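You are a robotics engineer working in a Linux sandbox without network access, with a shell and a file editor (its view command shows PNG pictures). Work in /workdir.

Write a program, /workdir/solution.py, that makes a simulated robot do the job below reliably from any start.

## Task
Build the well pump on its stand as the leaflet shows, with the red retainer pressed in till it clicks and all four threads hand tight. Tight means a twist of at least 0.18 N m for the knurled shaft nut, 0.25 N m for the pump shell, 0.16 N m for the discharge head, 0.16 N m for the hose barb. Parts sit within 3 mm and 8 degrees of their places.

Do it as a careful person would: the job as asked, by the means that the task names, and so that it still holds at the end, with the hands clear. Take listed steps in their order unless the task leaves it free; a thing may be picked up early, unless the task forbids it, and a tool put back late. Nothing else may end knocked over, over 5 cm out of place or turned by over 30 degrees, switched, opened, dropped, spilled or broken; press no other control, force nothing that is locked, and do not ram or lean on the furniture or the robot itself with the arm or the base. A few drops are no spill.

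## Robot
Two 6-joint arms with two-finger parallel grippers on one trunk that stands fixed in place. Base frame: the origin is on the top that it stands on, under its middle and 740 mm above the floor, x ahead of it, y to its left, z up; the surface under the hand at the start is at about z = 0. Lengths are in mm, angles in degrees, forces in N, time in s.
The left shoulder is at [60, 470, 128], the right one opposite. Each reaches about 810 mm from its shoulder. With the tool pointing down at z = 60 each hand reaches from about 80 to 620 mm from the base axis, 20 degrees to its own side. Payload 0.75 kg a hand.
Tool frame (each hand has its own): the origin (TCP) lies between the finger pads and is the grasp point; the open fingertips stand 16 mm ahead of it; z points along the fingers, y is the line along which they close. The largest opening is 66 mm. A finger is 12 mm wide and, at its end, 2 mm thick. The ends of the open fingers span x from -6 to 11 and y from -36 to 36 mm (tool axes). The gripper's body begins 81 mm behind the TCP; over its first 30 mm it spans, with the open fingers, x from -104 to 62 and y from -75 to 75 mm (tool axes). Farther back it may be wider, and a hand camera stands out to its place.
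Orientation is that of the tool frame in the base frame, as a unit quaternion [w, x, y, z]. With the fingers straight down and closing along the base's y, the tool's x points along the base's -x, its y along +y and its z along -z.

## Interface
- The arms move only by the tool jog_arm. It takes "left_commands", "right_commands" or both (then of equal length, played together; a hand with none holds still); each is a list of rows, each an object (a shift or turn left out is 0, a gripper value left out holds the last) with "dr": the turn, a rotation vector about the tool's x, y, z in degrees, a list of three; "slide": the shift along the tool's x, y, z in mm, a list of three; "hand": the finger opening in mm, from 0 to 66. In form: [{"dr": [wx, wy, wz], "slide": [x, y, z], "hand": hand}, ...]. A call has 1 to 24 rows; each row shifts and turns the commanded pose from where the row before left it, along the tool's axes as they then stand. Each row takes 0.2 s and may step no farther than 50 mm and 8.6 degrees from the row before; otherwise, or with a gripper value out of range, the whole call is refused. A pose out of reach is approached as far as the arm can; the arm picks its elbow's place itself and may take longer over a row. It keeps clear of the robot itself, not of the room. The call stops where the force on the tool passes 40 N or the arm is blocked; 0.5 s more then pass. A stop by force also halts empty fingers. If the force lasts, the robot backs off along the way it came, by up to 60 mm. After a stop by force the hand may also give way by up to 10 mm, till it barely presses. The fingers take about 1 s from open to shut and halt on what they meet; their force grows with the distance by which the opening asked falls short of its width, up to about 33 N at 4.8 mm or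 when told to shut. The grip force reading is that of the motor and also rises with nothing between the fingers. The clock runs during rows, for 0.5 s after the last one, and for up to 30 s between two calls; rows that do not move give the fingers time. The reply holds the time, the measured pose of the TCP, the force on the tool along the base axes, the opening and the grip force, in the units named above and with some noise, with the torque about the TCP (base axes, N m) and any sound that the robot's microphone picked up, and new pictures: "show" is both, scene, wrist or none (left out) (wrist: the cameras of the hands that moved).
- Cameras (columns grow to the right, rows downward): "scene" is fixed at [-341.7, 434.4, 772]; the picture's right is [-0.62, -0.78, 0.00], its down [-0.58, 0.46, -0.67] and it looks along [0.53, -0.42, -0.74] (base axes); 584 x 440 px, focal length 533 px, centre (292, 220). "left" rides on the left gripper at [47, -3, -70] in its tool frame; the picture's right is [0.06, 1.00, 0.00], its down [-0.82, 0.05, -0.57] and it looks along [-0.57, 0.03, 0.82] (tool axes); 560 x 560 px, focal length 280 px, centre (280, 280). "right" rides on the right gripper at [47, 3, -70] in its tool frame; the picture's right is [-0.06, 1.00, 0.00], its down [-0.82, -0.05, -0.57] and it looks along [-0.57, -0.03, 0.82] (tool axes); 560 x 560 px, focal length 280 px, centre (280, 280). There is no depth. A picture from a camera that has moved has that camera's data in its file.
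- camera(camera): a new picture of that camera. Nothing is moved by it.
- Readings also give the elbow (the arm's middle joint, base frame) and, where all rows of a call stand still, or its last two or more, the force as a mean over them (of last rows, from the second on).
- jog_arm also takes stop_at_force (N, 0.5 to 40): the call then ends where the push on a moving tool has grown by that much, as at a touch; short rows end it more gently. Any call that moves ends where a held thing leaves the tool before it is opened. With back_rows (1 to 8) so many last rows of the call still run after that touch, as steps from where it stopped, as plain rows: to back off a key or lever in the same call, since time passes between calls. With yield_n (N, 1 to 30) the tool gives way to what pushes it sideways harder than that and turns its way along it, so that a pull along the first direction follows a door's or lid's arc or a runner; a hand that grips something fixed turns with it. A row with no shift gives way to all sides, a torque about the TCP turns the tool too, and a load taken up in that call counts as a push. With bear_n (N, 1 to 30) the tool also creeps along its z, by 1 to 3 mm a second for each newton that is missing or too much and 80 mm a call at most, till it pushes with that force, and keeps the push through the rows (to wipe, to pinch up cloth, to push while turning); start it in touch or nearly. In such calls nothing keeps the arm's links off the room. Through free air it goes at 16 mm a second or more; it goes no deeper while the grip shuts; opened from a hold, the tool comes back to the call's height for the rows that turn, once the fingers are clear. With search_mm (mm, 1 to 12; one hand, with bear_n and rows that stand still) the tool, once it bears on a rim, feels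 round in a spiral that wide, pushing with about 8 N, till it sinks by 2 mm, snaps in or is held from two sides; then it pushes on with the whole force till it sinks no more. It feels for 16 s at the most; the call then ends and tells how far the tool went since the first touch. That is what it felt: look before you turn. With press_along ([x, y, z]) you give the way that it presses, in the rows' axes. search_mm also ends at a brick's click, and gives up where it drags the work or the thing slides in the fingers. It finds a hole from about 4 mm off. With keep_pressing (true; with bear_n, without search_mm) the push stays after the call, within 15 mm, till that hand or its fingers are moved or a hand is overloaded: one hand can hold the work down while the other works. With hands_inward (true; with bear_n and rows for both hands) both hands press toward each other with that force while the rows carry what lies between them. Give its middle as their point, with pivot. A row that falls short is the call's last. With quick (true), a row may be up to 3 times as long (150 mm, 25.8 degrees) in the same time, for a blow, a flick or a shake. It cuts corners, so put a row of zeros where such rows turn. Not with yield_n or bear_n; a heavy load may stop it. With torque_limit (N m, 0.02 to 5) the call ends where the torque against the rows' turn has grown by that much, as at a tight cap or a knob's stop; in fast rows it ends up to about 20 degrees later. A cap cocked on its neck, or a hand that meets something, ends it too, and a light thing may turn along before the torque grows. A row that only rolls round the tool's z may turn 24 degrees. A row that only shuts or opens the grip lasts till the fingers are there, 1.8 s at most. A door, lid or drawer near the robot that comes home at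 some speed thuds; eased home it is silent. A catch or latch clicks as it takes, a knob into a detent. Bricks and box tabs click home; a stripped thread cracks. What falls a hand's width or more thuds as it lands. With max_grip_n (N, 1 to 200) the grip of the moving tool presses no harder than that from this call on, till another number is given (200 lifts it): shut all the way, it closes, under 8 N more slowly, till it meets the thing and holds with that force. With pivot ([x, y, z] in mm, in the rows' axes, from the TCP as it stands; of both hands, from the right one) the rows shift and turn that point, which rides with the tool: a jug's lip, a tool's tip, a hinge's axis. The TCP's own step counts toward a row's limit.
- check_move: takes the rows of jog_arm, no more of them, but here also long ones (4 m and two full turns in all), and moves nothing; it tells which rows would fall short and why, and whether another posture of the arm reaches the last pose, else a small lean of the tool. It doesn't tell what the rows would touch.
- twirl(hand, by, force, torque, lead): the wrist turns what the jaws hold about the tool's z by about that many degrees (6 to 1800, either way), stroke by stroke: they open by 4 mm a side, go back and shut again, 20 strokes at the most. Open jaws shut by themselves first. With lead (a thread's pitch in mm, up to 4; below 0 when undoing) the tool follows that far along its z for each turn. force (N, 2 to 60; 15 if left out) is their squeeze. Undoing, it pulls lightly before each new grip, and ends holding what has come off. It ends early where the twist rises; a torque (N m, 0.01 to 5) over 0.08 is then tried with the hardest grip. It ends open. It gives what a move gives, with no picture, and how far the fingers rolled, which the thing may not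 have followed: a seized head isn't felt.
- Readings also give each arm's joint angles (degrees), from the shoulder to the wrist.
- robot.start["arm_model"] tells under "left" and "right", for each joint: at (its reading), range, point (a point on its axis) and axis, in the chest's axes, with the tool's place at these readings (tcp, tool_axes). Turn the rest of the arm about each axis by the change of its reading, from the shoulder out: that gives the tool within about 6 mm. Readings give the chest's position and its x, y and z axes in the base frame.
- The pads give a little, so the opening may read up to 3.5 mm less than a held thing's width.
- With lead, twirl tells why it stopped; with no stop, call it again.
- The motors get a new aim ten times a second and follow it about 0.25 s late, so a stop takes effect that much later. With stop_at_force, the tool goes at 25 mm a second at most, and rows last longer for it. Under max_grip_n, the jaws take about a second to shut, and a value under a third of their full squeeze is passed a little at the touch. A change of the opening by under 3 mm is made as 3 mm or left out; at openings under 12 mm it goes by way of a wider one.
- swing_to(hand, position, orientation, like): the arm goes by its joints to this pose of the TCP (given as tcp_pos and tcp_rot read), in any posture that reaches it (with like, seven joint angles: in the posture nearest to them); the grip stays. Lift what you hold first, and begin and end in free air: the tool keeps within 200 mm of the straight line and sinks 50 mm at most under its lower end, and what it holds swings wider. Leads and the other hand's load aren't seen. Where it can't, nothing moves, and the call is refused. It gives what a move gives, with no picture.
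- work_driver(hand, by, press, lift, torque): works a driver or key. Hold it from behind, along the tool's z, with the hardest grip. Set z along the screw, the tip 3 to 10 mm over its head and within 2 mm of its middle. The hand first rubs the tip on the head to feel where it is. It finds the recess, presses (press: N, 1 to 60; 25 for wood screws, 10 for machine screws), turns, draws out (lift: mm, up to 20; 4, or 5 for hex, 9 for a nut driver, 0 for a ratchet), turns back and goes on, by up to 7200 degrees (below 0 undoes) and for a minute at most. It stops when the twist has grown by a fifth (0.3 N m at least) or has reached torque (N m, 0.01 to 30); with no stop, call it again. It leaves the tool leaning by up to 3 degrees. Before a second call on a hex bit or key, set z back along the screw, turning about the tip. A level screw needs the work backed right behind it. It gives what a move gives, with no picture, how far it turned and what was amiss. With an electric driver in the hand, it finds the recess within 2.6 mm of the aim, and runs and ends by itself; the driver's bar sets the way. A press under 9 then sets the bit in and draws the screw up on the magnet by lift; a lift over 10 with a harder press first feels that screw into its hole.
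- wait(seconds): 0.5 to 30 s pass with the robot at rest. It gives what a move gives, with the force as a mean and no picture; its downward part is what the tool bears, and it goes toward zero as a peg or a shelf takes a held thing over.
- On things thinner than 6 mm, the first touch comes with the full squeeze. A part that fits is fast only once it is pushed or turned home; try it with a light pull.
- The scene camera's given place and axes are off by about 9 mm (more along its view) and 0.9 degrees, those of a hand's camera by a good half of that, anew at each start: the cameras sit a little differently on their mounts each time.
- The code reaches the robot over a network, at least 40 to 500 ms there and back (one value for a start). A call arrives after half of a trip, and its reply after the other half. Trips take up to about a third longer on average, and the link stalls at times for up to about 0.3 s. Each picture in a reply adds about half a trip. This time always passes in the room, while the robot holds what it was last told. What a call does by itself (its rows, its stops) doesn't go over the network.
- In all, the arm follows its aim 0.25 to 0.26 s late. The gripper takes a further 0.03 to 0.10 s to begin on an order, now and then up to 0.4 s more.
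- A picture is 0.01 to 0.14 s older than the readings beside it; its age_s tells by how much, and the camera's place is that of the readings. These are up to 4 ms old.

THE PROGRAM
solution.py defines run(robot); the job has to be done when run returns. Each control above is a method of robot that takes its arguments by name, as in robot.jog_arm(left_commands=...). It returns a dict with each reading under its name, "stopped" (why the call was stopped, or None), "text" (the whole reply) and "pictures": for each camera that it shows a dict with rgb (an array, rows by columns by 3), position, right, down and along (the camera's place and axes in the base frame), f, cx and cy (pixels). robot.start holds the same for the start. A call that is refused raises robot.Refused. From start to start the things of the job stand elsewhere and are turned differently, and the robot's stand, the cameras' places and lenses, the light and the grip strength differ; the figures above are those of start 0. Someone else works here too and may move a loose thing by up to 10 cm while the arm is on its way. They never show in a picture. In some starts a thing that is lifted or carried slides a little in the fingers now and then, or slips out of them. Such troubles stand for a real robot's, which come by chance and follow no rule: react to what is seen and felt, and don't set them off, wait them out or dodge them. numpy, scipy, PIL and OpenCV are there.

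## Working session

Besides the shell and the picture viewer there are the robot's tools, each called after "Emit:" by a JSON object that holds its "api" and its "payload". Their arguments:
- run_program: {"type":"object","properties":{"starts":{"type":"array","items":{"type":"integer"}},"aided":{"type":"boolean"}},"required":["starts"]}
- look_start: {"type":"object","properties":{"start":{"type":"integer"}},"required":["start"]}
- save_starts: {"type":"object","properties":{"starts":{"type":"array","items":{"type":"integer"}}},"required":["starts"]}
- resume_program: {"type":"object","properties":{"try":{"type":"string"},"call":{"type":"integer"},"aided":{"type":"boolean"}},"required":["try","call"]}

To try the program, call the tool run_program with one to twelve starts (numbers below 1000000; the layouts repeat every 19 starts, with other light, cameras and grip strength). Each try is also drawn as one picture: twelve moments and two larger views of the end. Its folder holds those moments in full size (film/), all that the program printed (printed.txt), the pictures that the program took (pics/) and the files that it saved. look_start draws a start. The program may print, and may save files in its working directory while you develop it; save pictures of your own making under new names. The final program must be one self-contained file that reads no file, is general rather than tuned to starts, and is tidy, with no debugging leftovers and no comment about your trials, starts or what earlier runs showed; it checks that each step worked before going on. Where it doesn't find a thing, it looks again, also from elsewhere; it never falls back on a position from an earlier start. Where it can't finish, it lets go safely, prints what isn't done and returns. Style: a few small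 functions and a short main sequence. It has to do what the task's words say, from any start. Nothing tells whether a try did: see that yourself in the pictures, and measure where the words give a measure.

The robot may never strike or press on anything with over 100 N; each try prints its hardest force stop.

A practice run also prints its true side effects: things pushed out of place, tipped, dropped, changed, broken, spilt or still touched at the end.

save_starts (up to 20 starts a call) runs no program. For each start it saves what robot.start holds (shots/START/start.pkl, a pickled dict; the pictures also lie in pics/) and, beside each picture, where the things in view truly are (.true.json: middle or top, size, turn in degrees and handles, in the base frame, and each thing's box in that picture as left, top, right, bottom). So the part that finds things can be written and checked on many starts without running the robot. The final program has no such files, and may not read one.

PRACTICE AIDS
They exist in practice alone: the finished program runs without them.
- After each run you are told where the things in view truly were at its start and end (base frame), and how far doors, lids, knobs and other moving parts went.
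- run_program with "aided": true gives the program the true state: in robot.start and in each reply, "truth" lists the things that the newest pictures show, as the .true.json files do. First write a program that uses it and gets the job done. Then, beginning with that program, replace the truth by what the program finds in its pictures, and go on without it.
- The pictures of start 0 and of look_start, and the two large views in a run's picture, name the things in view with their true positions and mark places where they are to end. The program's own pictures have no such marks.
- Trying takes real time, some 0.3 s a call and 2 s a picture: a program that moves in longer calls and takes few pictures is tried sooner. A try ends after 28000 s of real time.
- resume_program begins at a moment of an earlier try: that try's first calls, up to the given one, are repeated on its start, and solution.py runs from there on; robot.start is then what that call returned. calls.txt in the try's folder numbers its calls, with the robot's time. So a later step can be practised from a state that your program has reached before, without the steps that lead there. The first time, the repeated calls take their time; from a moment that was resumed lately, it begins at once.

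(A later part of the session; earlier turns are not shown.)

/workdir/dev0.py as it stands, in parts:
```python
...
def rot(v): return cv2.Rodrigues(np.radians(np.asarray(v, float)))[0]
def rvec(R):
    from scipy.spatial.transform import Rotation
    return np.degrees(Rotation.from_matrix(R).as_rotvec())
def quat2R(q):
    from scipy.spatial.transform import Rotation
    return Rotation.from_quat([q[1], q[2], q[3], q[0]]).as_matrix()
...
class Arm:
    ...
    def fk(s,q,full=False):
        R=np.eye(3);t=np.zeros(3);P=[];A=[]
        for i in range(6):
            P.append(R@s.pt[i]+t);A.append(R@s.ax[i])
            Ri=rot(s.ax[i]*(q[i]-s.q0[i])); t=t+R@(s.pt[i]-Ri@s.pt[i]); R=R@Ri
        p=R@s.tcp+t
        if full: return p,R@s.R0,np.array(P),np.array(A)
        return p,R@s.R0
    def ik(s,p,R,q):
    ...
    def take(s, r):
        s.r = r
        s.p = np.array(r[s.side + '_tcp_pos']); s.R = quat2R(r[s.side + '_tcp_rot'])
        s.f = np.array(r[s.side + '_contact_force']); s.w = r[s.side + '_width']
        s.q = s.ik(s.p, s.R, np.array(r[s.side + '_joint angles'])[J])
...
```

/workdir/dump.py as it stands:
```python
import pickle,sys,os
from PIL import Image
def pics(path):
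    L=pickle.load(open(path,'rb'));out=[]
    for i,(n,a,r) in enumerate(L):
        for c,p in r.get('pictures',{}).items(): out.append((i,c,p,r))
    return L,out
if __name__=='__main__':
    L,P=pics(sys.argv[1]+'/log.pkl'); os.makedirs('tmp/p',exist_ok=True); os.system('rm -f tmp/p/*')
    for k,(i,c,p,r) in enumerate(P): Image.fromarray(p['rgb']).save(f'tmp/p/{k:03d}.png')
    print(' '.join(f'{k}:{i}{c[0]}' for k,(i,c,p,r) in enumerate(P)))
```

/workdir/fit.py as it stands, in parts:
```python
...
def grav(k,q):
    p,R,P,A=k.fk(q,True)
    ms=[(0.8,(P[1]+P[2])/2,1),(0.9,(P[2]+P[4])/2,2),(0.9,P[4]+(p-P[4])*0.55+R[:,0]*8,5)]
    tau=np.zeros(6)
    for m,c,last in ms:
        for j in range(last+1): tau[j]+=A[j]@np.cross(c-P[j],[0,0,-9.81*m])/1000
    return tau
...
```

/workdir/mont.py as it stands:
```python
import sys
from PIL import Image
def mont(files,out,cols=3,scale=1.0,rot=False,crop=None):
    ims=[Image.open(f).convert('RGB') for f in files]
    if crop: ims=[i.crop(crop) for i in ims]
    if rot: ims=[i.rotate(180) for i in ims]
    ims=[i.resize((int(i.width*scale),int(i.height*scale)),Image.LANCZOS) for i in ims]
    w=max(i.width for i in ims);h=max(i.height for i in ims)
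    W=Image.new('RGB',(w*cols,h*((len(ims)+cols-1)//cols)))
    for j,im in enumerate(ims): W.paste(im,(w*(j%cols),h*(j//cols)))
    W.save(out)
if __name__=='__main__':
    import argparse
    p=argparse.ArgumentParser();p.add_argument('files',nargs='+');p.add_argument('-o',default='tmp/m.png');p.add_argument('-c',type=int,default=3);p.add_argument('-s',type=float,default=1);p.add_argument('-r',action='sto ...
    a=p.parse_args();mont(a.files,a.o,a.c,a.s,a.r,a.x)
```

View /workdir/tmp/m.png

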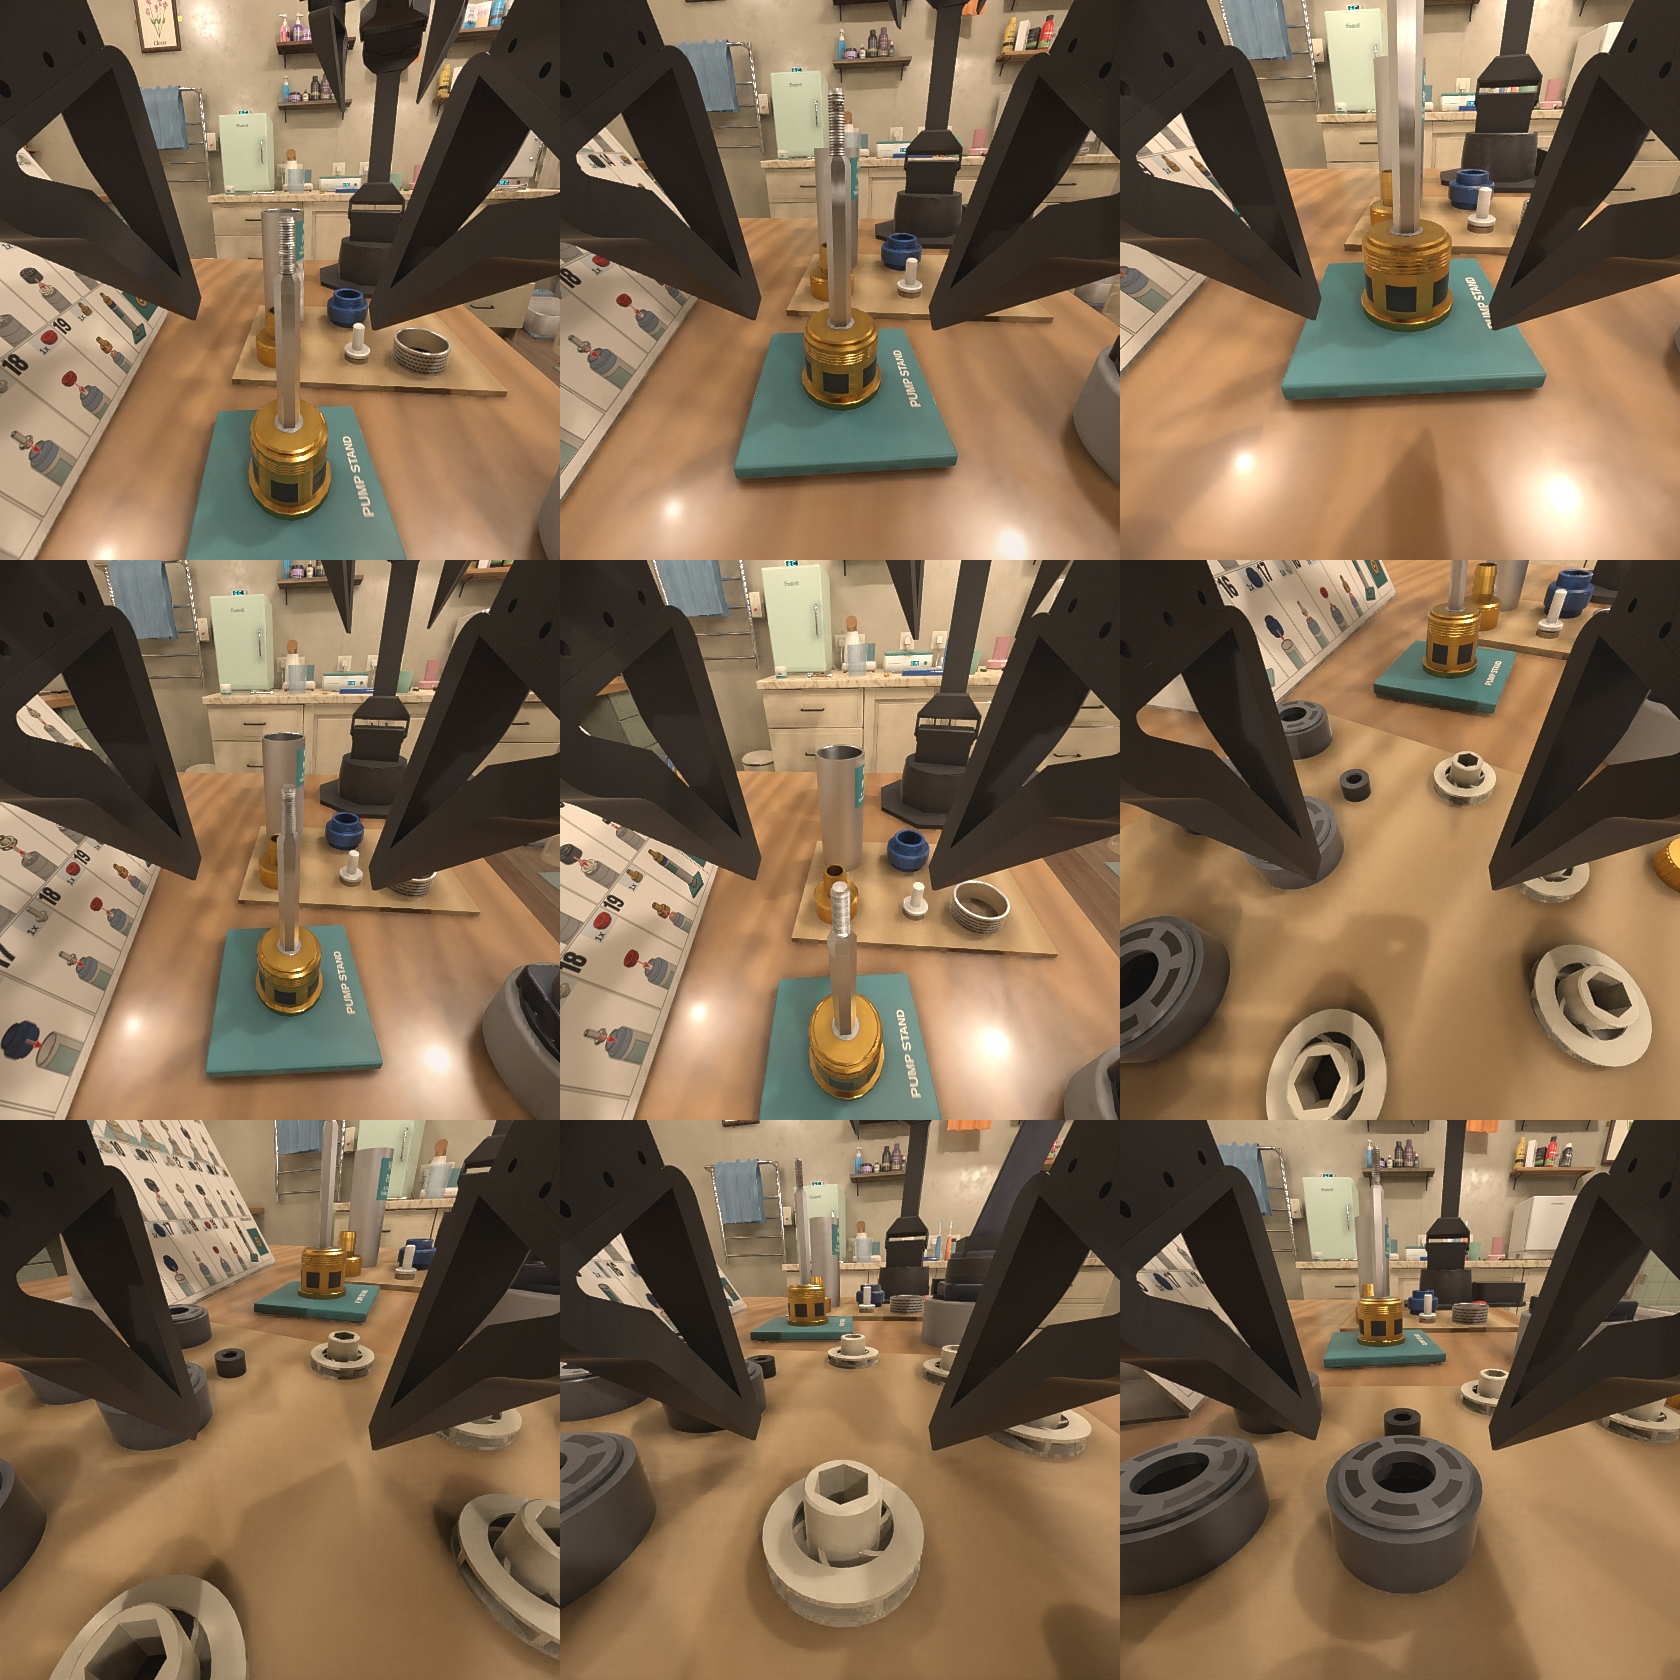

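View /workdir/tmp/m2.png

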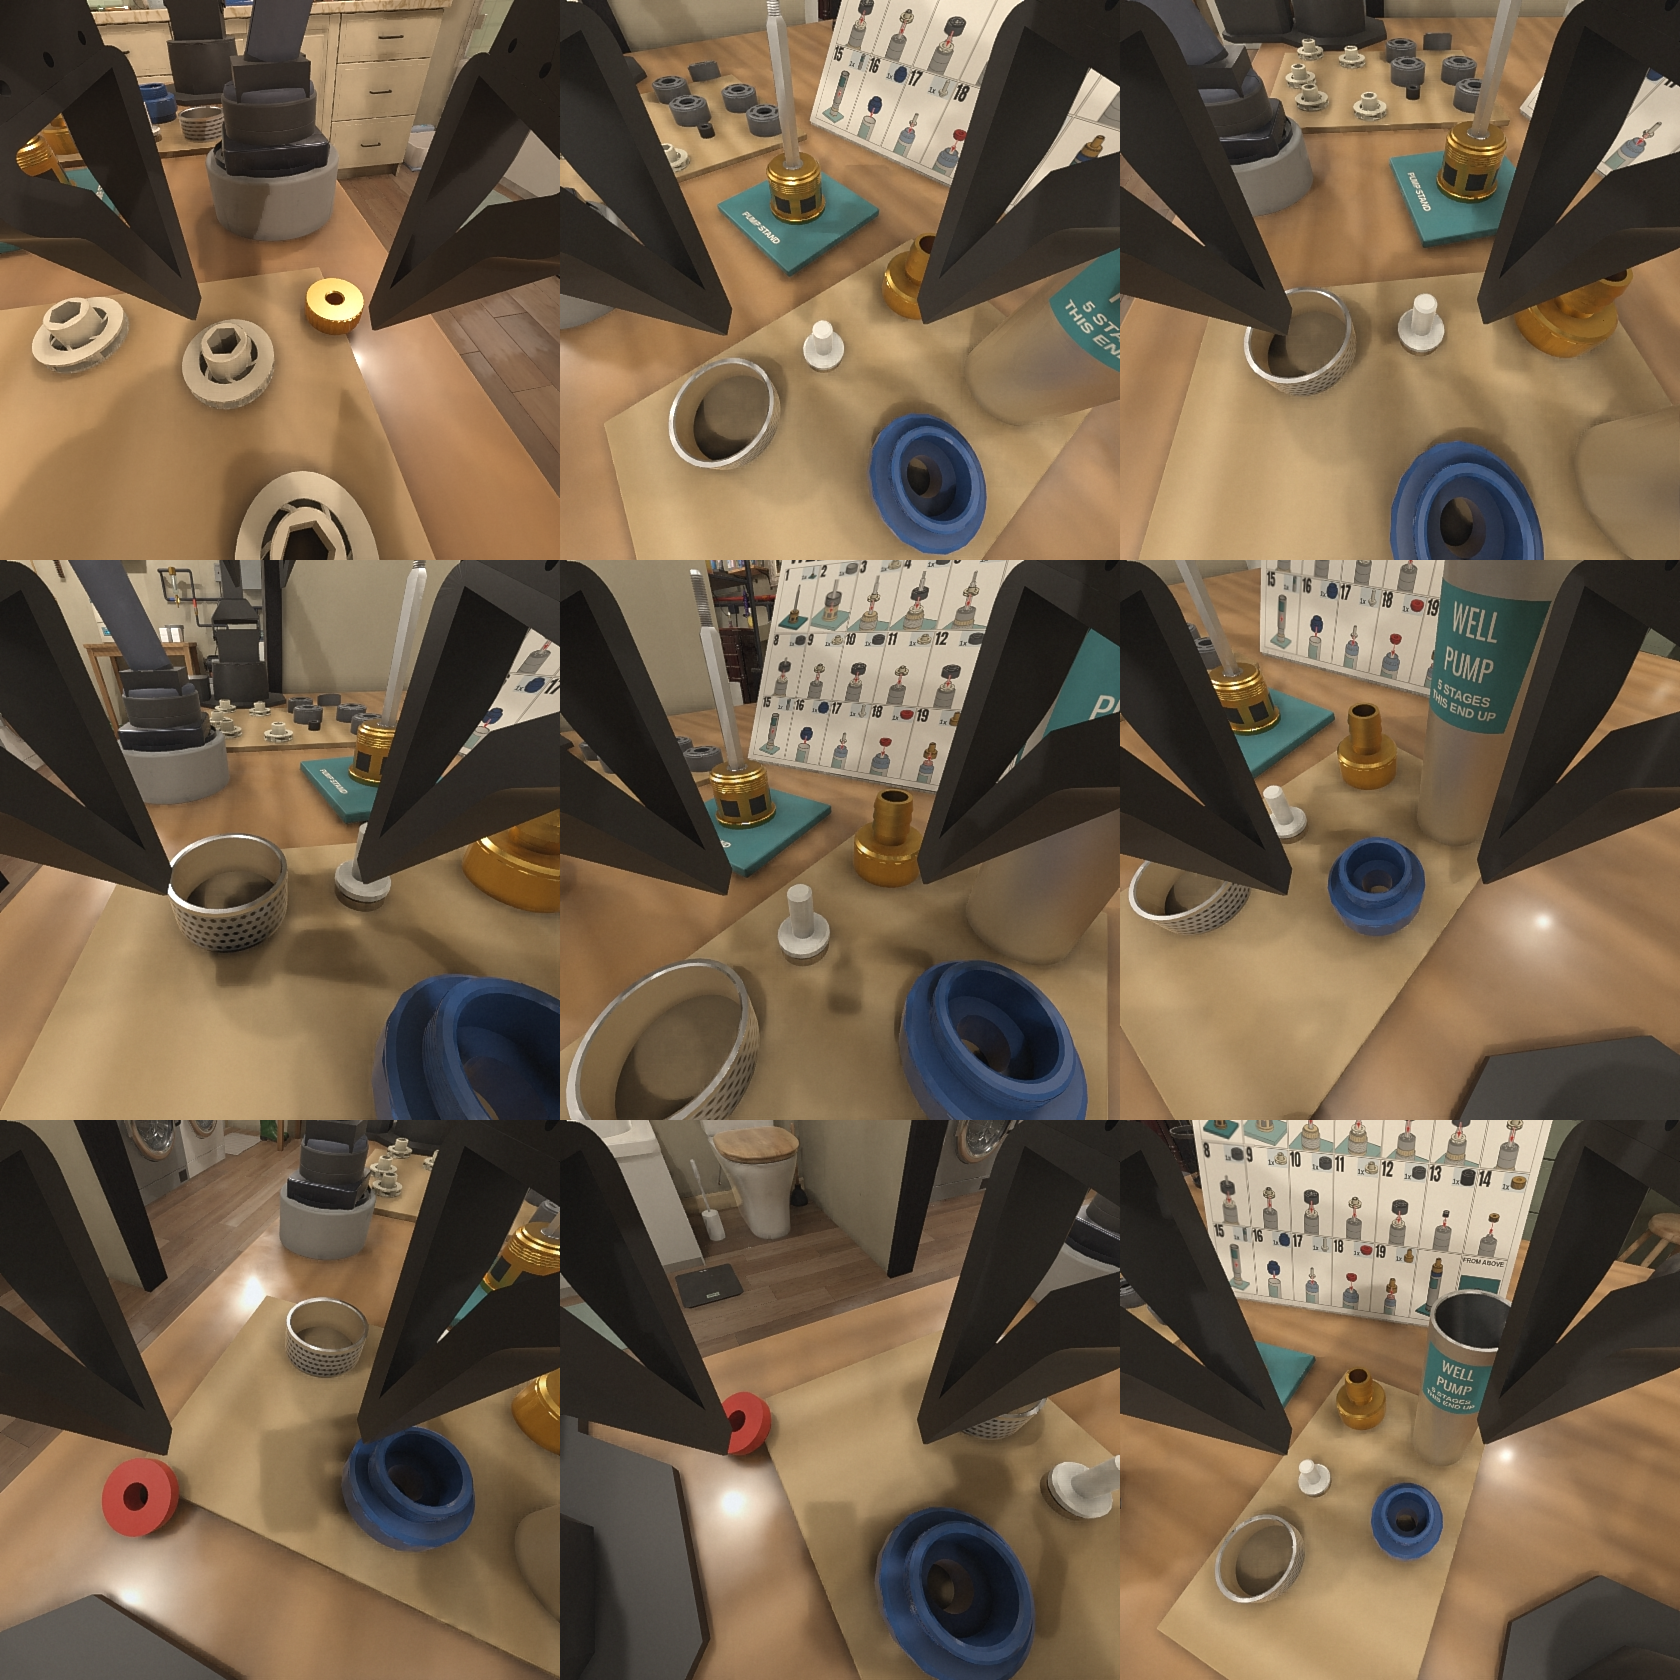

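```bash
cd /workdir
cat > fr2.py <<'EOF'
from dev0 import *
from fit import grav
from scipy.optimize import least_squares
class Rb: pass
L=pickle.load(open('runs/005_start0/log.pkl','rb'));rb=Rb();rb.start=L[0][2]
for side in ('left','right'):
    k=Arm(rb,side);p0,R0=k.p,k.R;q0=k.q
    calls=[(a[side+'_commands'],r) for n,a,r in L[1:115] if side+'_commands' in a]
    Q=[]
    for rows,r in calls: k.take(r);Q.append(k.q)
    Q=np.array(Q)
    def cmds(x,mode):
        cp=p0+x[:3];cR=rot(x[3:6])@R0;q=k.ik(cp,cR,q0);out=[[q]]
        for rows,r in calls:
            o=[]
            for row in rows:
                s=np.array(row.get('slide',[0,0,0]),float);d=np.array(row.get('dr',[0,0,0]),float)
                cp=cp+cR@rot(d*mode)@s;cR=cR@rot(d);q=k.ik(cp,cR,q);o.append(q)
            out.append(o)
        return out
    for mode in (0,1):
        base=cmds(np.zeros(6),mode);flat=np.array([q for o in base for q in o]);ends=np.cumsum([len(o) for o in base])[1:]-1
        D=np.array([np.array([q for o in cmds(np.eye(6)[i]*.1,mode) for q in o])-flat for i in range(6)])/.1
        G=np.array([grav(k,q) for q in Q])
        use=np.array([len(rows)>=3 and not any(rows[-1]['slide']) for rows,r in calls])
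        def pred(x):
            qc=flat+np.tensordot(x[:6],D,1);h=x[6:12];e=np.zeros(6);P=[qc[0]]
            for a,b in zip(qc,qc[1:]): e=np.clip(e+b-a,-h,h);P.append(b-e)
            return np.array(P)[ends]+x[12:18]*G
        f=least_squares(lambda x:np.r_[(pred(x)-Q)[use].ravel(),x[12:]*.05],np.r_[np.zeros(6),np.ones(6)*.3,np.zeros(6)])
        E=pred(f.x)-Q
        print(side,mode,'T0',f.x[:6],'h',f.x[6:12],'sag',f.x[12:]*G.mean(0),'rms',E[use].std(0))
        if mode==0:
            i0=2 if side=='right' else 0
            for j in range(4): print('  phase',j,E[i0+j:i0+56:4].std(0), 'tcp',np.array([k.fk(a)[0]-k.fk(b)[0] for a,b in zip(pred(f.x),Q)])[i0+j:i0+56:4].std(0))
            print(np.c_[E,Q-(flat+np.tensordot(f.x[:6],D,1))[ends]][i0+8:i0+24])
EOF
python3 fr2.py
```

```text
left 0 T0 [-0.52 -0.02  7.1  -0.84 -0.96 -0.04] h [0.24 0.4  0.45 0.11 0.11 0.28] sag [ 0.    0.86  0.68  0.01  0.04 -0.  ] rms [0.22 0.16 0.21 0.15 0.22 0.26]
  phase 0 [0.23 0.19 0.22 0.13 0.28 0.3 ] tcp [1.13 0.5  1.31]
  phase 1 [0.22 0.18 0.24 0.11 0.26 0.26] tcp [1.08 0.61 1.25]
  phase 2 [0.23 0.18 0.24 0.13 0.25 0.28] tcp [1.07 0.68 1.34]
  phase 3 [0.2  0.13 0.18 0.17 0.18 0.23] tcp [1.06 0.67 1.29]
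[[ 0.19 -0.03 -0.34 -0.15  0.28 -0.04  0.05  1.07  0.6  -0.01 -0.34  0.32]
 [ 0.22  0.08 -0.39 -0.16  0.22 -0.    0.01  0.96  0.65 -0.   -0.27  0.28]
 [ 0.23  0.09 -0.42 -0.16  0.24  0.01  0.    0.94  0.68 -0.   -0.29  0.27]
 [-0.   -0.02  0.02  0.24  0.1  -0.09 -0.24  0.49  1.13 -0.1  -0.17 -0.19]
 [-0.22  0.09  0.22 -0.09 -0.52  0.09  0.46  0.28 -0.03 -0.02  0.67 -0.37]
 [-0.06  0.01 -0.04 -0.24 -0.14  0.1   0.3   0.36  0.22  0.12  0.3  -0.38]
 [-0.05  0.01 -0.08 -0.23 -0.09  0.01  0.29  0.36  0.27  0.11  0.25 -0.29]
 [-0.18 -0.16  0.13 -0.07 -0.24 -0.02  0.42  0.54  0.05 -0.06  0.4   0.3 ]
 [ 0.17 -0.09 -0.07 -0.1  -0.06  0.37 -0.41  0.75  1.23  0.4   0.04 -0.65]
 [ 0.16 -0.08  0.19  0.03  0.07  0.23 -0.4   0.73  0.98  0.27 -0.08 -0.51]
 [ 0.21 -0.04  0.14 -0.07  0.17  0.3  -0.45  0.69  1.02  0.36 -0.18 -0.58]
 [ 0.26  0.06  0.17 -0.12  0.17  0.26 -0.03  0.39  0.54  0.44  0.04 -0.54]
 [ 0.14 -0.13 -0.04  0.    0.14 -0.11  0.1   0.58  1.17 -0.1  -0.24  0.39]
 [ 0.12 -0.22  0.16 -0.06 -0.06  0.13  0.12  0.67  0.98 -0.04 -0.04  0.15]
 [ 0.2  -0.21  0.15 -0.18 -0.01  0.21  0.04  0.66  0.99  0.07 -0.09  0.06]
 [ 0.12 -0.06 -0.11 -0.1   0.26  0.1   0.12  1.23  0.35 -0.03 -0.13  0.17]]
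left 1 T0 [ -6.46 -25.74   6.03   0.31  -1.9   -0.26] h [ 0.57  0.2   0.53 -1.25  0.02  0.28] sag [ 0.   -0.25  1.21  0.02  0.14 -0.  ] rms [1.58 1.78 1.58 0.33 0.43 1.66]
right 0 T0 [-0.44 -1.34 12.03  1.14 -0.88  0.07] h [0.27 0.37 0.47 0.1  0.12 0.39] sag [ 0.    0.61  0.59  0.04 -0.04  0.  ] rms [0.17 0.16 0.2  0.14 0.18 0.16]
  phase 0 [0.17 0.22 0.3  0.15 0.23 0.24] tcp [0.89 0.91 0.81]
  phase 1 [0.18 0.18 0.19 0.1  0.18 0.17] tcp [0.79 0.72 0.63]
  phase 2 [0.18 0.17 0.19 0.1  0.19 0.16] tcp [0.81 0.69 0.65]
  phase 3 [0.16 0.14 0.19 0.17 0.15 0.15] tcp [0.77 0.8  0.93]
[[ 0.   -0.28  0.28  0.   -0.21  0.26 -0.28  0.32 -0.15  0.26  0.25 -0.65]
 [ 0.02 -0.27  0.09  0.02  0.14  0.23 -0.29  0.31  0.05  0.24 -0.1  -0.62]
 [ 0.02 -0.24  0.01  0.02  0.19  0.23 -0.3   0.28  0.12  0.24 -0.15 -0.62]
 [ 0.27 -0.05  0.1  -0.04 -0.19  0.31 -0.54  0.81  0.97  0.34  0.   -0.7 ]
 [ 0.16  0.14 -0.4   0.06  0.22  0.01  0.11  0.17  1.45 -0.09 -0.37 -0.4 ]
 [ 0.12 -0.12  0.06 -0.01 -0.05 -0.18  0.16  0.43  0.99 -0.02 -0.09 -0.21]
 [ 0.13 -0.15  0.13 -0.01 -0.09 -0.16  0.15  0.46  0.92 -0.02 -0.05 -0.23]
 [ 0.06  0.03 -0.2   0.02  0.27  0.07  0.21  1.    0.3  -0.07 -0.4   0.32]
 [-0.35 -0.35  0.43  0.33 -0.31 -0.67  0.62  1.32 -0.32 -0.49  0.38  1.06]
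 [-0.33 -0.17  0.25  0.24 -0.16 -0.42  0.61  1.14 -0.13 -0.4   0.23  0.81]
 [-0.32 -0.15  0.21  0.23 -0.14 -0.41  0.6   1.12 -0.09 -0.39  0.21  0.8 ]
 [ 0.04 -0.05  0.1  -0.3   0.09  0.05  0.23  0.28  0.95  0.1  -0.24  0.34]
 [-0.1   0.04  0.05  0.07 -0.07  0.08 -0.17  0.26  0.99  0.04 -0.05 -0.47]
 [-0.02 -0.    0.14 -0.1  -0.12  0.   -0.26  0.31  0.9   0.21  0.01 -0.39]
 [-0.02 -0.02  0.2  -0.1  -0.16 -0.   -0.25  0.33  0.84  0.2   0.05 -0.39]
 [-0.01 -0.24  0.22 -0.31  0.12  0.01 -0.12  1.29 -0.12  0.42 -0.   -0.18]]
right 1 T0 [ -3.97   7.27 -19.95  -2.37  -1.48   0.02] h [ 0.31  0.51  0.54 -1.8   0.14  0.29] sag [-0.   -1.06 -0.52 -0.06 -0.29  0.  ] rms [0.82 1.08 1.37 0.42 0.58 0.78]
```

```bash
cd /workdir
cat > cal.py <<'EOF'
from dev0 import *
from scipy.optimize import least_squares
class Rb: pass
def load(path,side,lo=0,hi=1e9):
    L=pickle.load(open(path,'rb'));rb=Rb();rb.start=L[0][2];k=Arm(rb,side);V=[]
    for i,(n,a,r) in enumerate(L):
        if side in r.get('pictures',{}) and lo<=i<=hi:
            p=r['pictures'][side];k.take(r)
            V.append(dict(i=i,rgb=p['rgb'],c=np.array(p['position']),R=rot(rvec(np.array([p['right'],p['down'],p['along']]).T)),f=p['f'],q=k.q,p=k.p,Rt=k.R,w=k.w))
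    mc=np.mean([v['Rt'].T@(v['c']-v['p']) for v in V],0);mR=rot(np.mean([rvec(v['Rt'].T@v['R']) for v in V],0))
    for v in V:
        Rt=v['R']@mR.T;v['q']=k.ik(v['p'],Rt,v['q'])
    return k,V,mc,mR
def campose(k,q,x,mc,mR):
    p,R=k.fk(q+x[:6]);return p+R@(mc+x[6:9]),R@rot(x[9:12])@mR
def matches(V):
    sift=cv2.SIFT_create(1500,contrastThreshold=0.02,enable_precise_upscale=True);F=[]
    for v in V:
        kp,d=sift.detectAndCompute(cv2.cvtColor(v['rgb'],cv2.COLOR_RGB2GRAY),None);F.append((np.array([x.pt for x in kp])+0.5,d))
    M=[];bf=cv2.BFMatcher()
    for i in range(len(V)):
        for j in range(i):
            for a,b in bf.knnMatch(F[i][1],F[j][1],k=2):
                u,w=F[i][0][a.queryIdx],F[j][0][a.trainIdx]
                if a.distance<0.7*b.distance and np.linalg.norm(u-w)>4: M.append([i,j,*((u-280)/V[i]['f']),1,*((w-280)/V[j]['f']),1])
    return np.array(M)
SIG=np.array([.01,.6,.6,2,2,2,5,5,5,.5,.5,.5])
def calib(k,V,mc,mR,M):
    I,Jj=M[:,0].astype(int),M[:,1].astype(int);a,b=M[:,2:5],M[:,5:8];f=V[0]['f']
    def res(x):
        P=[campose(k,v['q'],x,mc,mR) for v in V];C=np.array([p[0] for p in P]);R=np.array([p[1] for p in P])
        A=np.einsum('nij,nj->ni',R[I],a);B=np.einsum('nij,nj->ni',R[Jj],b);t=C[I]-C[Jj]
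        la=np.einsum('nji,nj->ni',R[I],np.cross(t,B));lb=np.einsum('nji,nj->ni',R[Jj],np.cross(t,A))
        return f*(la*a).sum(1)/np.sqrt((la[:,:2]**2).sum(1)+(lb[:,:2]**2).sum(1)+1e-9)
    x=np.zeros(12);cnt=np.bincount(I*100+Jj)[I*100+Jj];w0=np.minimum(1,40/cnt)
    for sc in [8,8,5,3,2,1.5,1,1,.7,.7,.7,.7]:
        r=res(x);Jm=np.array([(res(x+d)-r)/1e-3 for d in np.eye(12)*1e-3]).T
        w=w0/(1+(r/sc)**2)**2/sc**2/4
        H=Jm.T@(Jm*w[:,None])+np.diag(SIG**-2.);x=x-np.linalg.solve(H,Jm.T@(w*r)+x/SIG**2)
    return x,(abs(r)<1).sum(),np.median(abs(r)[abs(r)<2]),np.sqrt(np.diag(np.linalg.inv(H)))
if __name__=='__main__':
    out={}
    for side in ('left','right'):
        for name,args in (('004',('runs/004_start0/log.pkl',side,0,26 if side=='left' else 999)),('005',('runs/005_start0/log.pkl',side,124)),('15',('runs/004_start15/log.pkl',side,1,24 if side=='left' else 999))):
            k,V,mc,mR=load(*args);M=matches(V);x,n,e,s=calib(k,V,mc,mR,M);print(side,name,len(V),len(M),n,round(e,2),x,'\n     sd',s)
        k,V,mc,mR=load('runs/004_start0/log.pkl',side,0,26 if side=='left' else 999);V2=load('runs/005_start0/log.pkl',side,124)[1]
        x,n,e,s=calib(k,V+V2,mc,mR,matches(V+V2));print(side,'both',x,e,mc,rvec(mR));out[side]=(x,mc,mR)
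    pickle.dump(out,open('tmp/cal0.pkl','wb'))
EOF
time python3 cal.py | sed 's/  */ /g'
```

```text
left 004 24 10261 3901 0.29 [-0. 0.27 -0.06 -1.37 0.02 -1.62 8.41 0.26 -9.03 -0.11 -0.5 0.09] 
 sd [0.01 0.21 0.06 0.02 0.03 0.48 0.25 0.54 0.31 0.04 0.05 0.48]
left 005 14 2489 982 0.25 [-0. 0.25 0.1 -1.41 -0.11 -1.5 5.06 -2.07 -5.88 -0.11 -0.36 0.11] 
 sd [0.01 0.33 0.23 0.04 0.09 0.5 1.02 2.12 1.5 0.12 0.16 0.48]
left 15 21 6225 2575 0.4 [-0. 0.27 0.04 -1.22 1.17 1.88 -0.88 1.06 6.61 0.65 -0.2 -0.13] 
 sd [0.01 0.17 0.08 0.03 0.05 0.48 0.32 0.51 0.44 0.05 0.07 0.48]
left both [ 0. 0.24 -0.07 -1.39 -0. -1.62 8.27 0.4 -8.97 -0.09 -0.49 0.09] 0.2866842696329685 [ 46.85 -2.68 -70.61] [-28.07 -26.44 83.62]
right 004 20 7958 3441 0.33 [ 0. 0.15 0.03 -0.04 1.09 2.62 1.37 -4.27 -1.1 0.45 -0.29 0.2 ] 
 sd [0.01 0.11 0.06 0.02 0.04 0.48 0.24 0.48 0.35 0.04 0.04 0.48]
right 005 8 730 276 0.19 [ 0. 0. 0.01 -0.11 0.87 2.22 0.53 -2.99 -0.04 0.53 0.17 0.16] 
 sd [0.01 0.5 0.42 0.09 0.33 0.57 1.07 0.48 2.76 0.14 0.3 0.48]
right 15 19 10866 5393 0.32 [-0. -0.17 0.29 -0.84 1.57 -1.13 5.31 1.01 -5.42 0.41 0.56 -0.08] 
 sd [0.01 0.1 0.06 0.02 0.04 0.48 0.29 0.52 0.4 0.04 0.05 0.48]
right both [ 0. -0.08 0.1 -0.11 1.12 2.58 1.69 -4.18 -1.24 0.48 -0.34 0.2 ] 0.3321913793326769 [ 47.86 3.37 -69.53] [-26.89 -28.51 90.22]
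real	0m22.272s
user	0m32.850s
sys	0m1.481s
```

```bash
cd /workdir; python3 -c "
from cal import *
for s in range(19):
    st=pickle.load(open(f'shots/{s}/start.pkl','rb'));o=[]
    for side in ('left','right'):
        p=st['pictures'][side];R=quat2R(st[side+'_tcp_rot'])
        o+=[(R.T@(p['position']-np.array(st[side+'_tcp_pos']))).round(0),(R.T@p['along']).round(2),p['f']]
    print(s,*o,st['pictures']['scene']['f'])
" | sed 's/  */ /g'; python3 mont.py -c 7 -s 0.45 -r $(for s in 0 1 2 3 4 5 6 7 8 9 10 11 12 13; do echo shots/$s/pics/000_left.png shots/$s/pics/000_right.png; done)
```

```text
0 [ 47. -3. -71.] [-0.57 0.04 0.82] 280.3 [ 48. 3. -69.] [-0.57 -0.03 0.82] 280.3 533.2
1 [ 48. -3. -71.] [-0.57 0.04 0.82] 280.3 [ 47. 3. -69.] [-0.57 -0.03 0.82] 280.3 472.6
2 [ 47. -3. -71.] [-0.57 0.04 0.82] 280.3 [ 48. 2. -69.] [-0.57 -0.03 0.82] 280.3 492.8
3 [ 47. -3. -71.] [-0.57 0.04 0.82] 280.3 [ 48. 2. -69.] [-0.57 -0.04 0.82] 280.3 498.9
4 [ 48. -3. -71.] [-0.57 0.03 0.82] 280.3 [ 48. 4. -69.] [-0.58 -0.03 0.82] 280.3 512.1
5 [ 47. -2. -71.] [-0.57 0.03 0.82] 280.3 [ 47. 2. -69.] [-0.57 -0.04 0.82] 280.3 604.4
6 [ 47. -2. -71.] [-0.57 0.03 0.82] 280.3 [ 47. 1. -69.] [-0.57 -0.03 0.82] 280.3 492.7
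7 [ 47. -3. -71.] [-0.57 0.03 0.82] 280.3 [ 47. 4. -69.] [-0.57 -0.03 0.82] 280.3 468.0
8 [ 47. -2. -71.] [-0.57 0.03 0.82] 280.3 [ 47. 2. -69.] [-0.57 -0.03 0.82] 280.3 507.8
9 [ 47. -3. -71.] [-0.57 0.04 0.82] 280.3 [ 47. 2. -69.] [-0.57 -0.03 0.82] 280.3 547.4
10 [ 48. -3. -71.] [-0.58 0.03 0.82] 280.3 [ 46. 4. -69.] [-0.57 -0.03 0.82] 280.3 604.4
11 [ 47. -3. -71.] [-0.57 0.04 0.82] 280.3 [ 48. 2. -69.] [-0.57 -0.03 0.82] 280.3 480.9
12 [ 47. -3. -71.] [-0.57 0.03 0.82] 280.3 [ 47. 4. -69.] [-0.57 -0.04 0.82] 280.3 485.3
13 [ 47. -2. -71.] [-0.57 0.03 0.82] 280.3 [ 47. 1. -69.] [-0.57 -0.04 0.82] 280.3 522.8
14 [ 44. -3. -66.] [-0.57 0.03 0.82] 280.3 [ 47. 4. -70.] [-0.57 -0.03 0.82] 280.3 508.1
15 [ 48. -3. -71.] [-0.57 0.04 0.82] 280.3 [ 46. 4. -69.] [-0.57 -0.03 0.82] 280.3 540.5
16 [ 47. -2. -71.] [-0.57 0.04 0.82] 280.3 [ 47. 1. -69.] [-0.58 -0.03 0.82] 280.3 469.2
17 [ 47. -3. -71.] [-0.57 0.03 0.82] 280.3 [ 46. 3. -69.] [-0.57 -0.03 0.82] 280.3 508.3
18 [ 48. -4. -71.] [-0.58 0.03 0.82] 280.3 [ 48. 4. -69.] [-0.57 -0.04 0.82] 280.3 591.7
```

View /workdir/tmp/m.png

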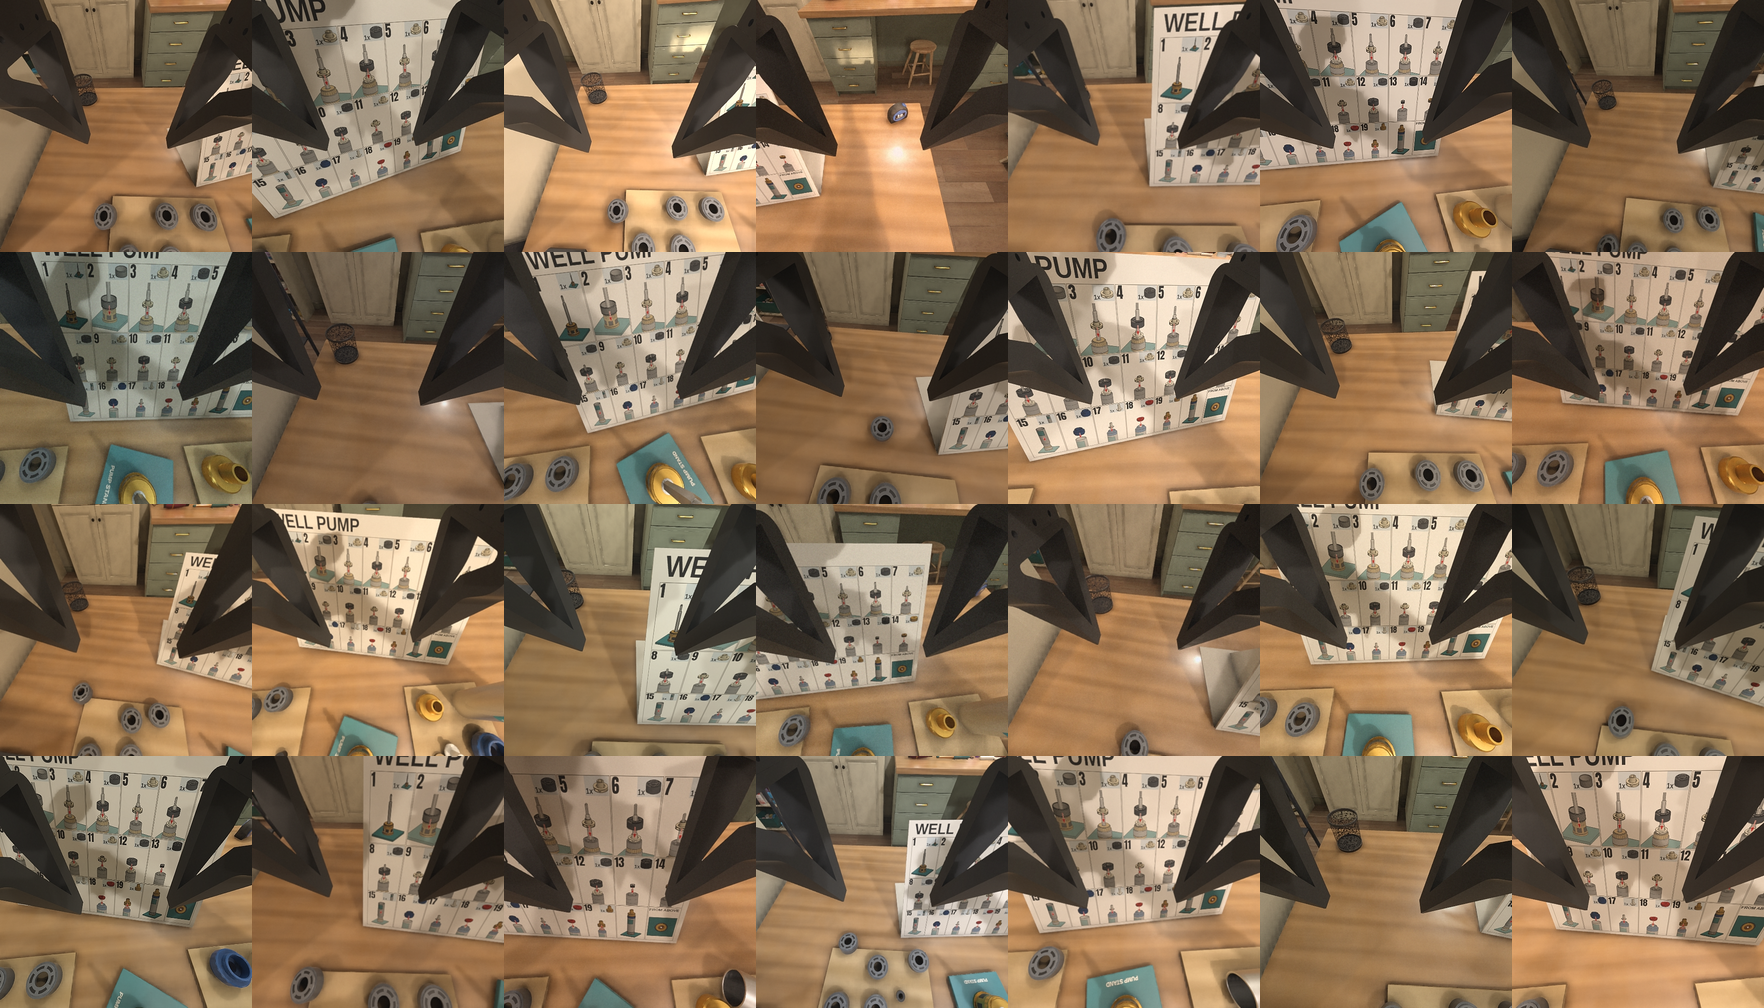

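```bash
cd /workdir; cat > geo.py <<'EOF'
from cal import *
CAL=pickle.load(open('tmp/cal0.pkl','rb'))
def getviews(side,path='runs/005_start0/log.pkl',dq0=None,lo=0,hi=1e9):
    k,V,mc,mR=load(path,side,lo,hi);x,mc,mR=CAL[side];x=x.copy();x[0]={'left':0,'right':0}[side] if dq0 is None else dq0
    for v in V: v['c'],v['R']=campose(k,v['q'],x,mc,mR);v['p'],v['Rt']=k.fk(v['q']+x[:6])
    return {v['i']:v for v in V}
def proj(v,X):
    Y=(np.asarray(X,float)-v['c'])@v['R'];return Y[...,:2]/Y[...,2:]*v['f']+279.5
def plane(v,o,a,b,ra,rb,s,grid=10):
    A,B=np.meshgrid(np.arange(ra[0],ra[1],1/s),np.arange(rb[1],rb[0],-1/s))
    uv=proj(v,np.array(o)+A[...,None]*a+B[...,None]*b).astype(np.float32)
    im=cv2.remap(v['rgb'],uv[...,0],uv[...,1],cv2.INTER_CUBIC)[...,::-1].copy()
    if grid:
        for g in range(-500,500,grid):
            if ra[0]<g<ra[1]: x=int(round((g-ra[0])*s));im[::4,x]=(0,255,0);cv2.putText(im,str(g),(x-8,10),0,.35,(0,255,255))
            if rb[0]<g<rb[1]: y=int(round((rb[1]-g)*s));im[y,::4]=(0,255,0);cv2.putText(im,str(g),(0,y+3),0,.35,(0,255,255))
    return im
def tile(ims,cols,out='tmp/m.png'):
    h=max(i.shape[0] for i in ims);w=max(i.shape[1] for i in ims);W=np.zeros((h*((len(ims)+cols-1)//cols),w*cols,3),np.uint8)
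    for j,i in enumerate(ims): W[h*(j//cols):h*(j//cols)+i.shape[0],w*(j%cols):w*(j%cols)+i.shape[1]]=i
    cv2.imwrite(out,W)
X,Y,Z=np.eye(3)
if __name__=='__main__':
    Lf=getviews('left');Rg=getviews('right')
    tile([plane(Lf[130],(195,-36,12),X,Y,(-90,90),(-90,90),3),plane(Lf[127],(195,-36,12),X,Y,(-90,90),(-90,90),3),plane(Rg[141],(195,-36,12),X,Y,(-90,90),(-90,90),3),
          plane(Lf[136],(173,215,30),X,Y,(-45,45),(-45,45),6),plane(Lf[135],(97,215,28),X,Y,(-45,45),(-45,45),6),plane(Rg[141],(61,-181,34),X,Y,(-45,45),(-45,45),6)],3)
EOF
python3 geo.py
```

```text
(no output)
```

View /workdir/tmp/m.png

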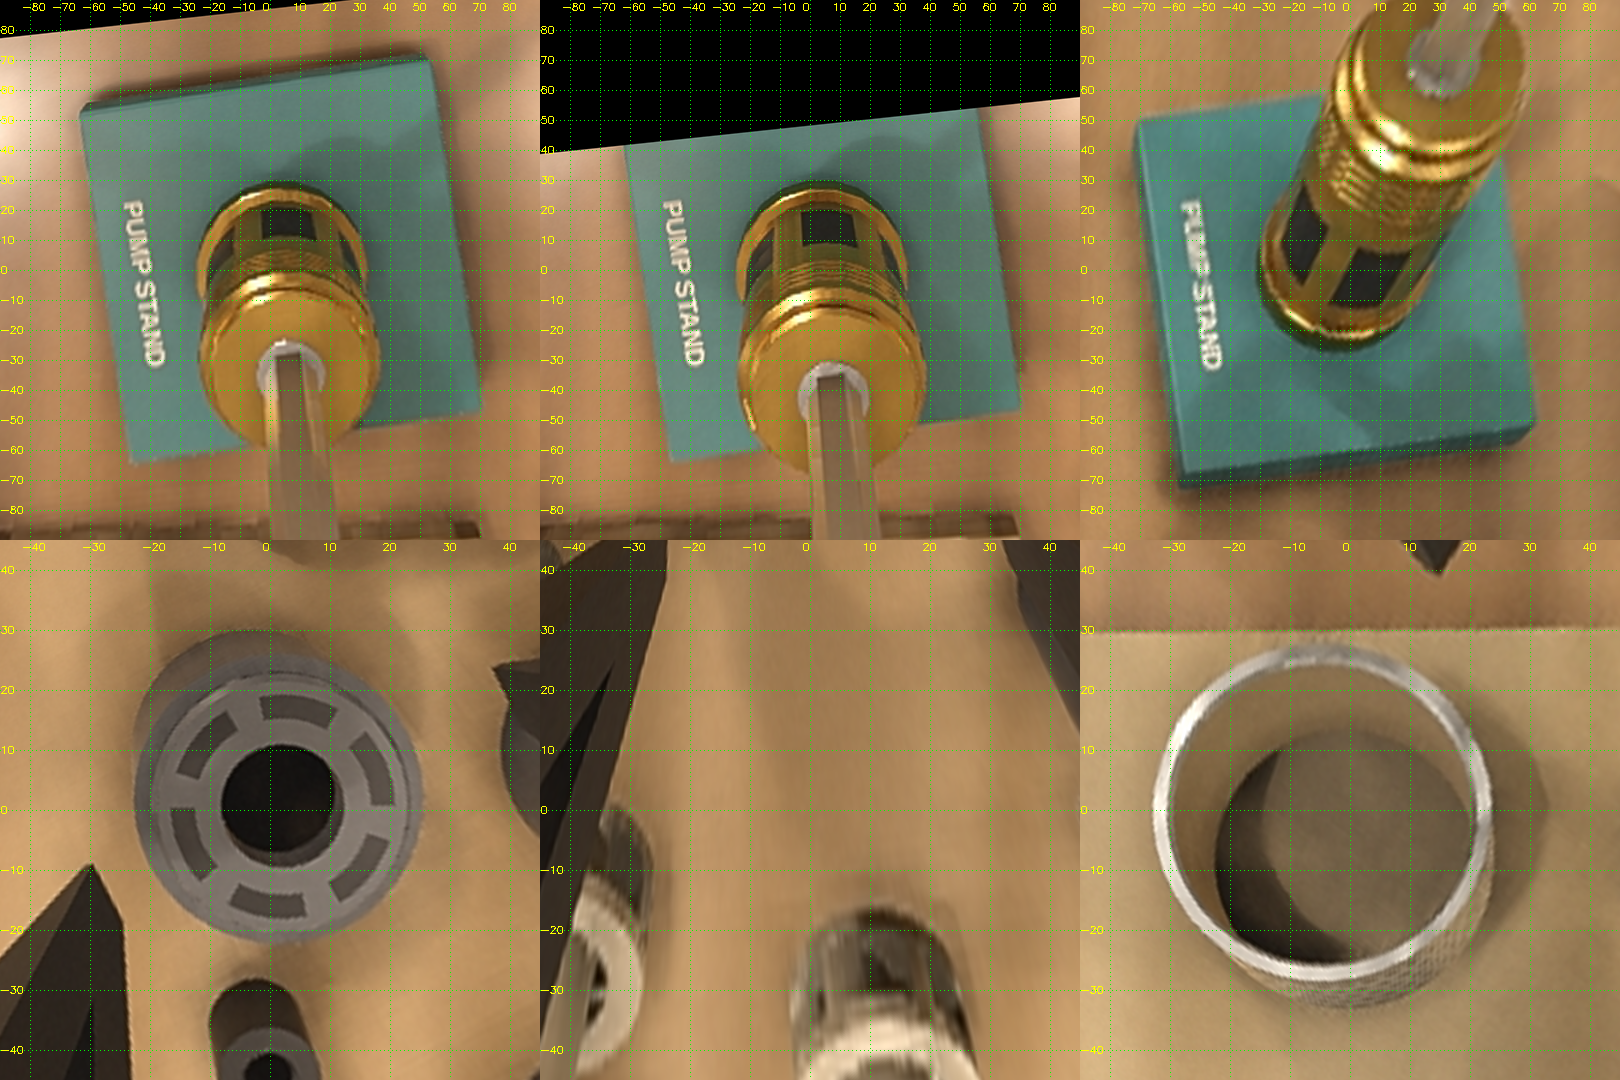

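```bash
cd /workdir; cat > g2.py <<'EOF'
from geo import *
Lf=getviews('left');Rg=getviews('right')
def side(v,c,r,z0,z1,s):
    d=np.r_[np.array(c)-v['c'][:2],0];d/=np.linalg.norm(d);a=np.cross(d,Z)
    return plane(v,(c[0],c[1],0),a,Z,(-r,r),(z0,z1),s,5 if s>=7 else 10)
if __name__=='__main__':
    c=(199.2,-33)
    tile([side(Lf[129],c,35,-5,110,7),side(Lf[128],c,35,80,195,7),side(Lf[126],c,35,80,195,7)],3)
EOF
python3 g2.py
```

```text
(no output)
```

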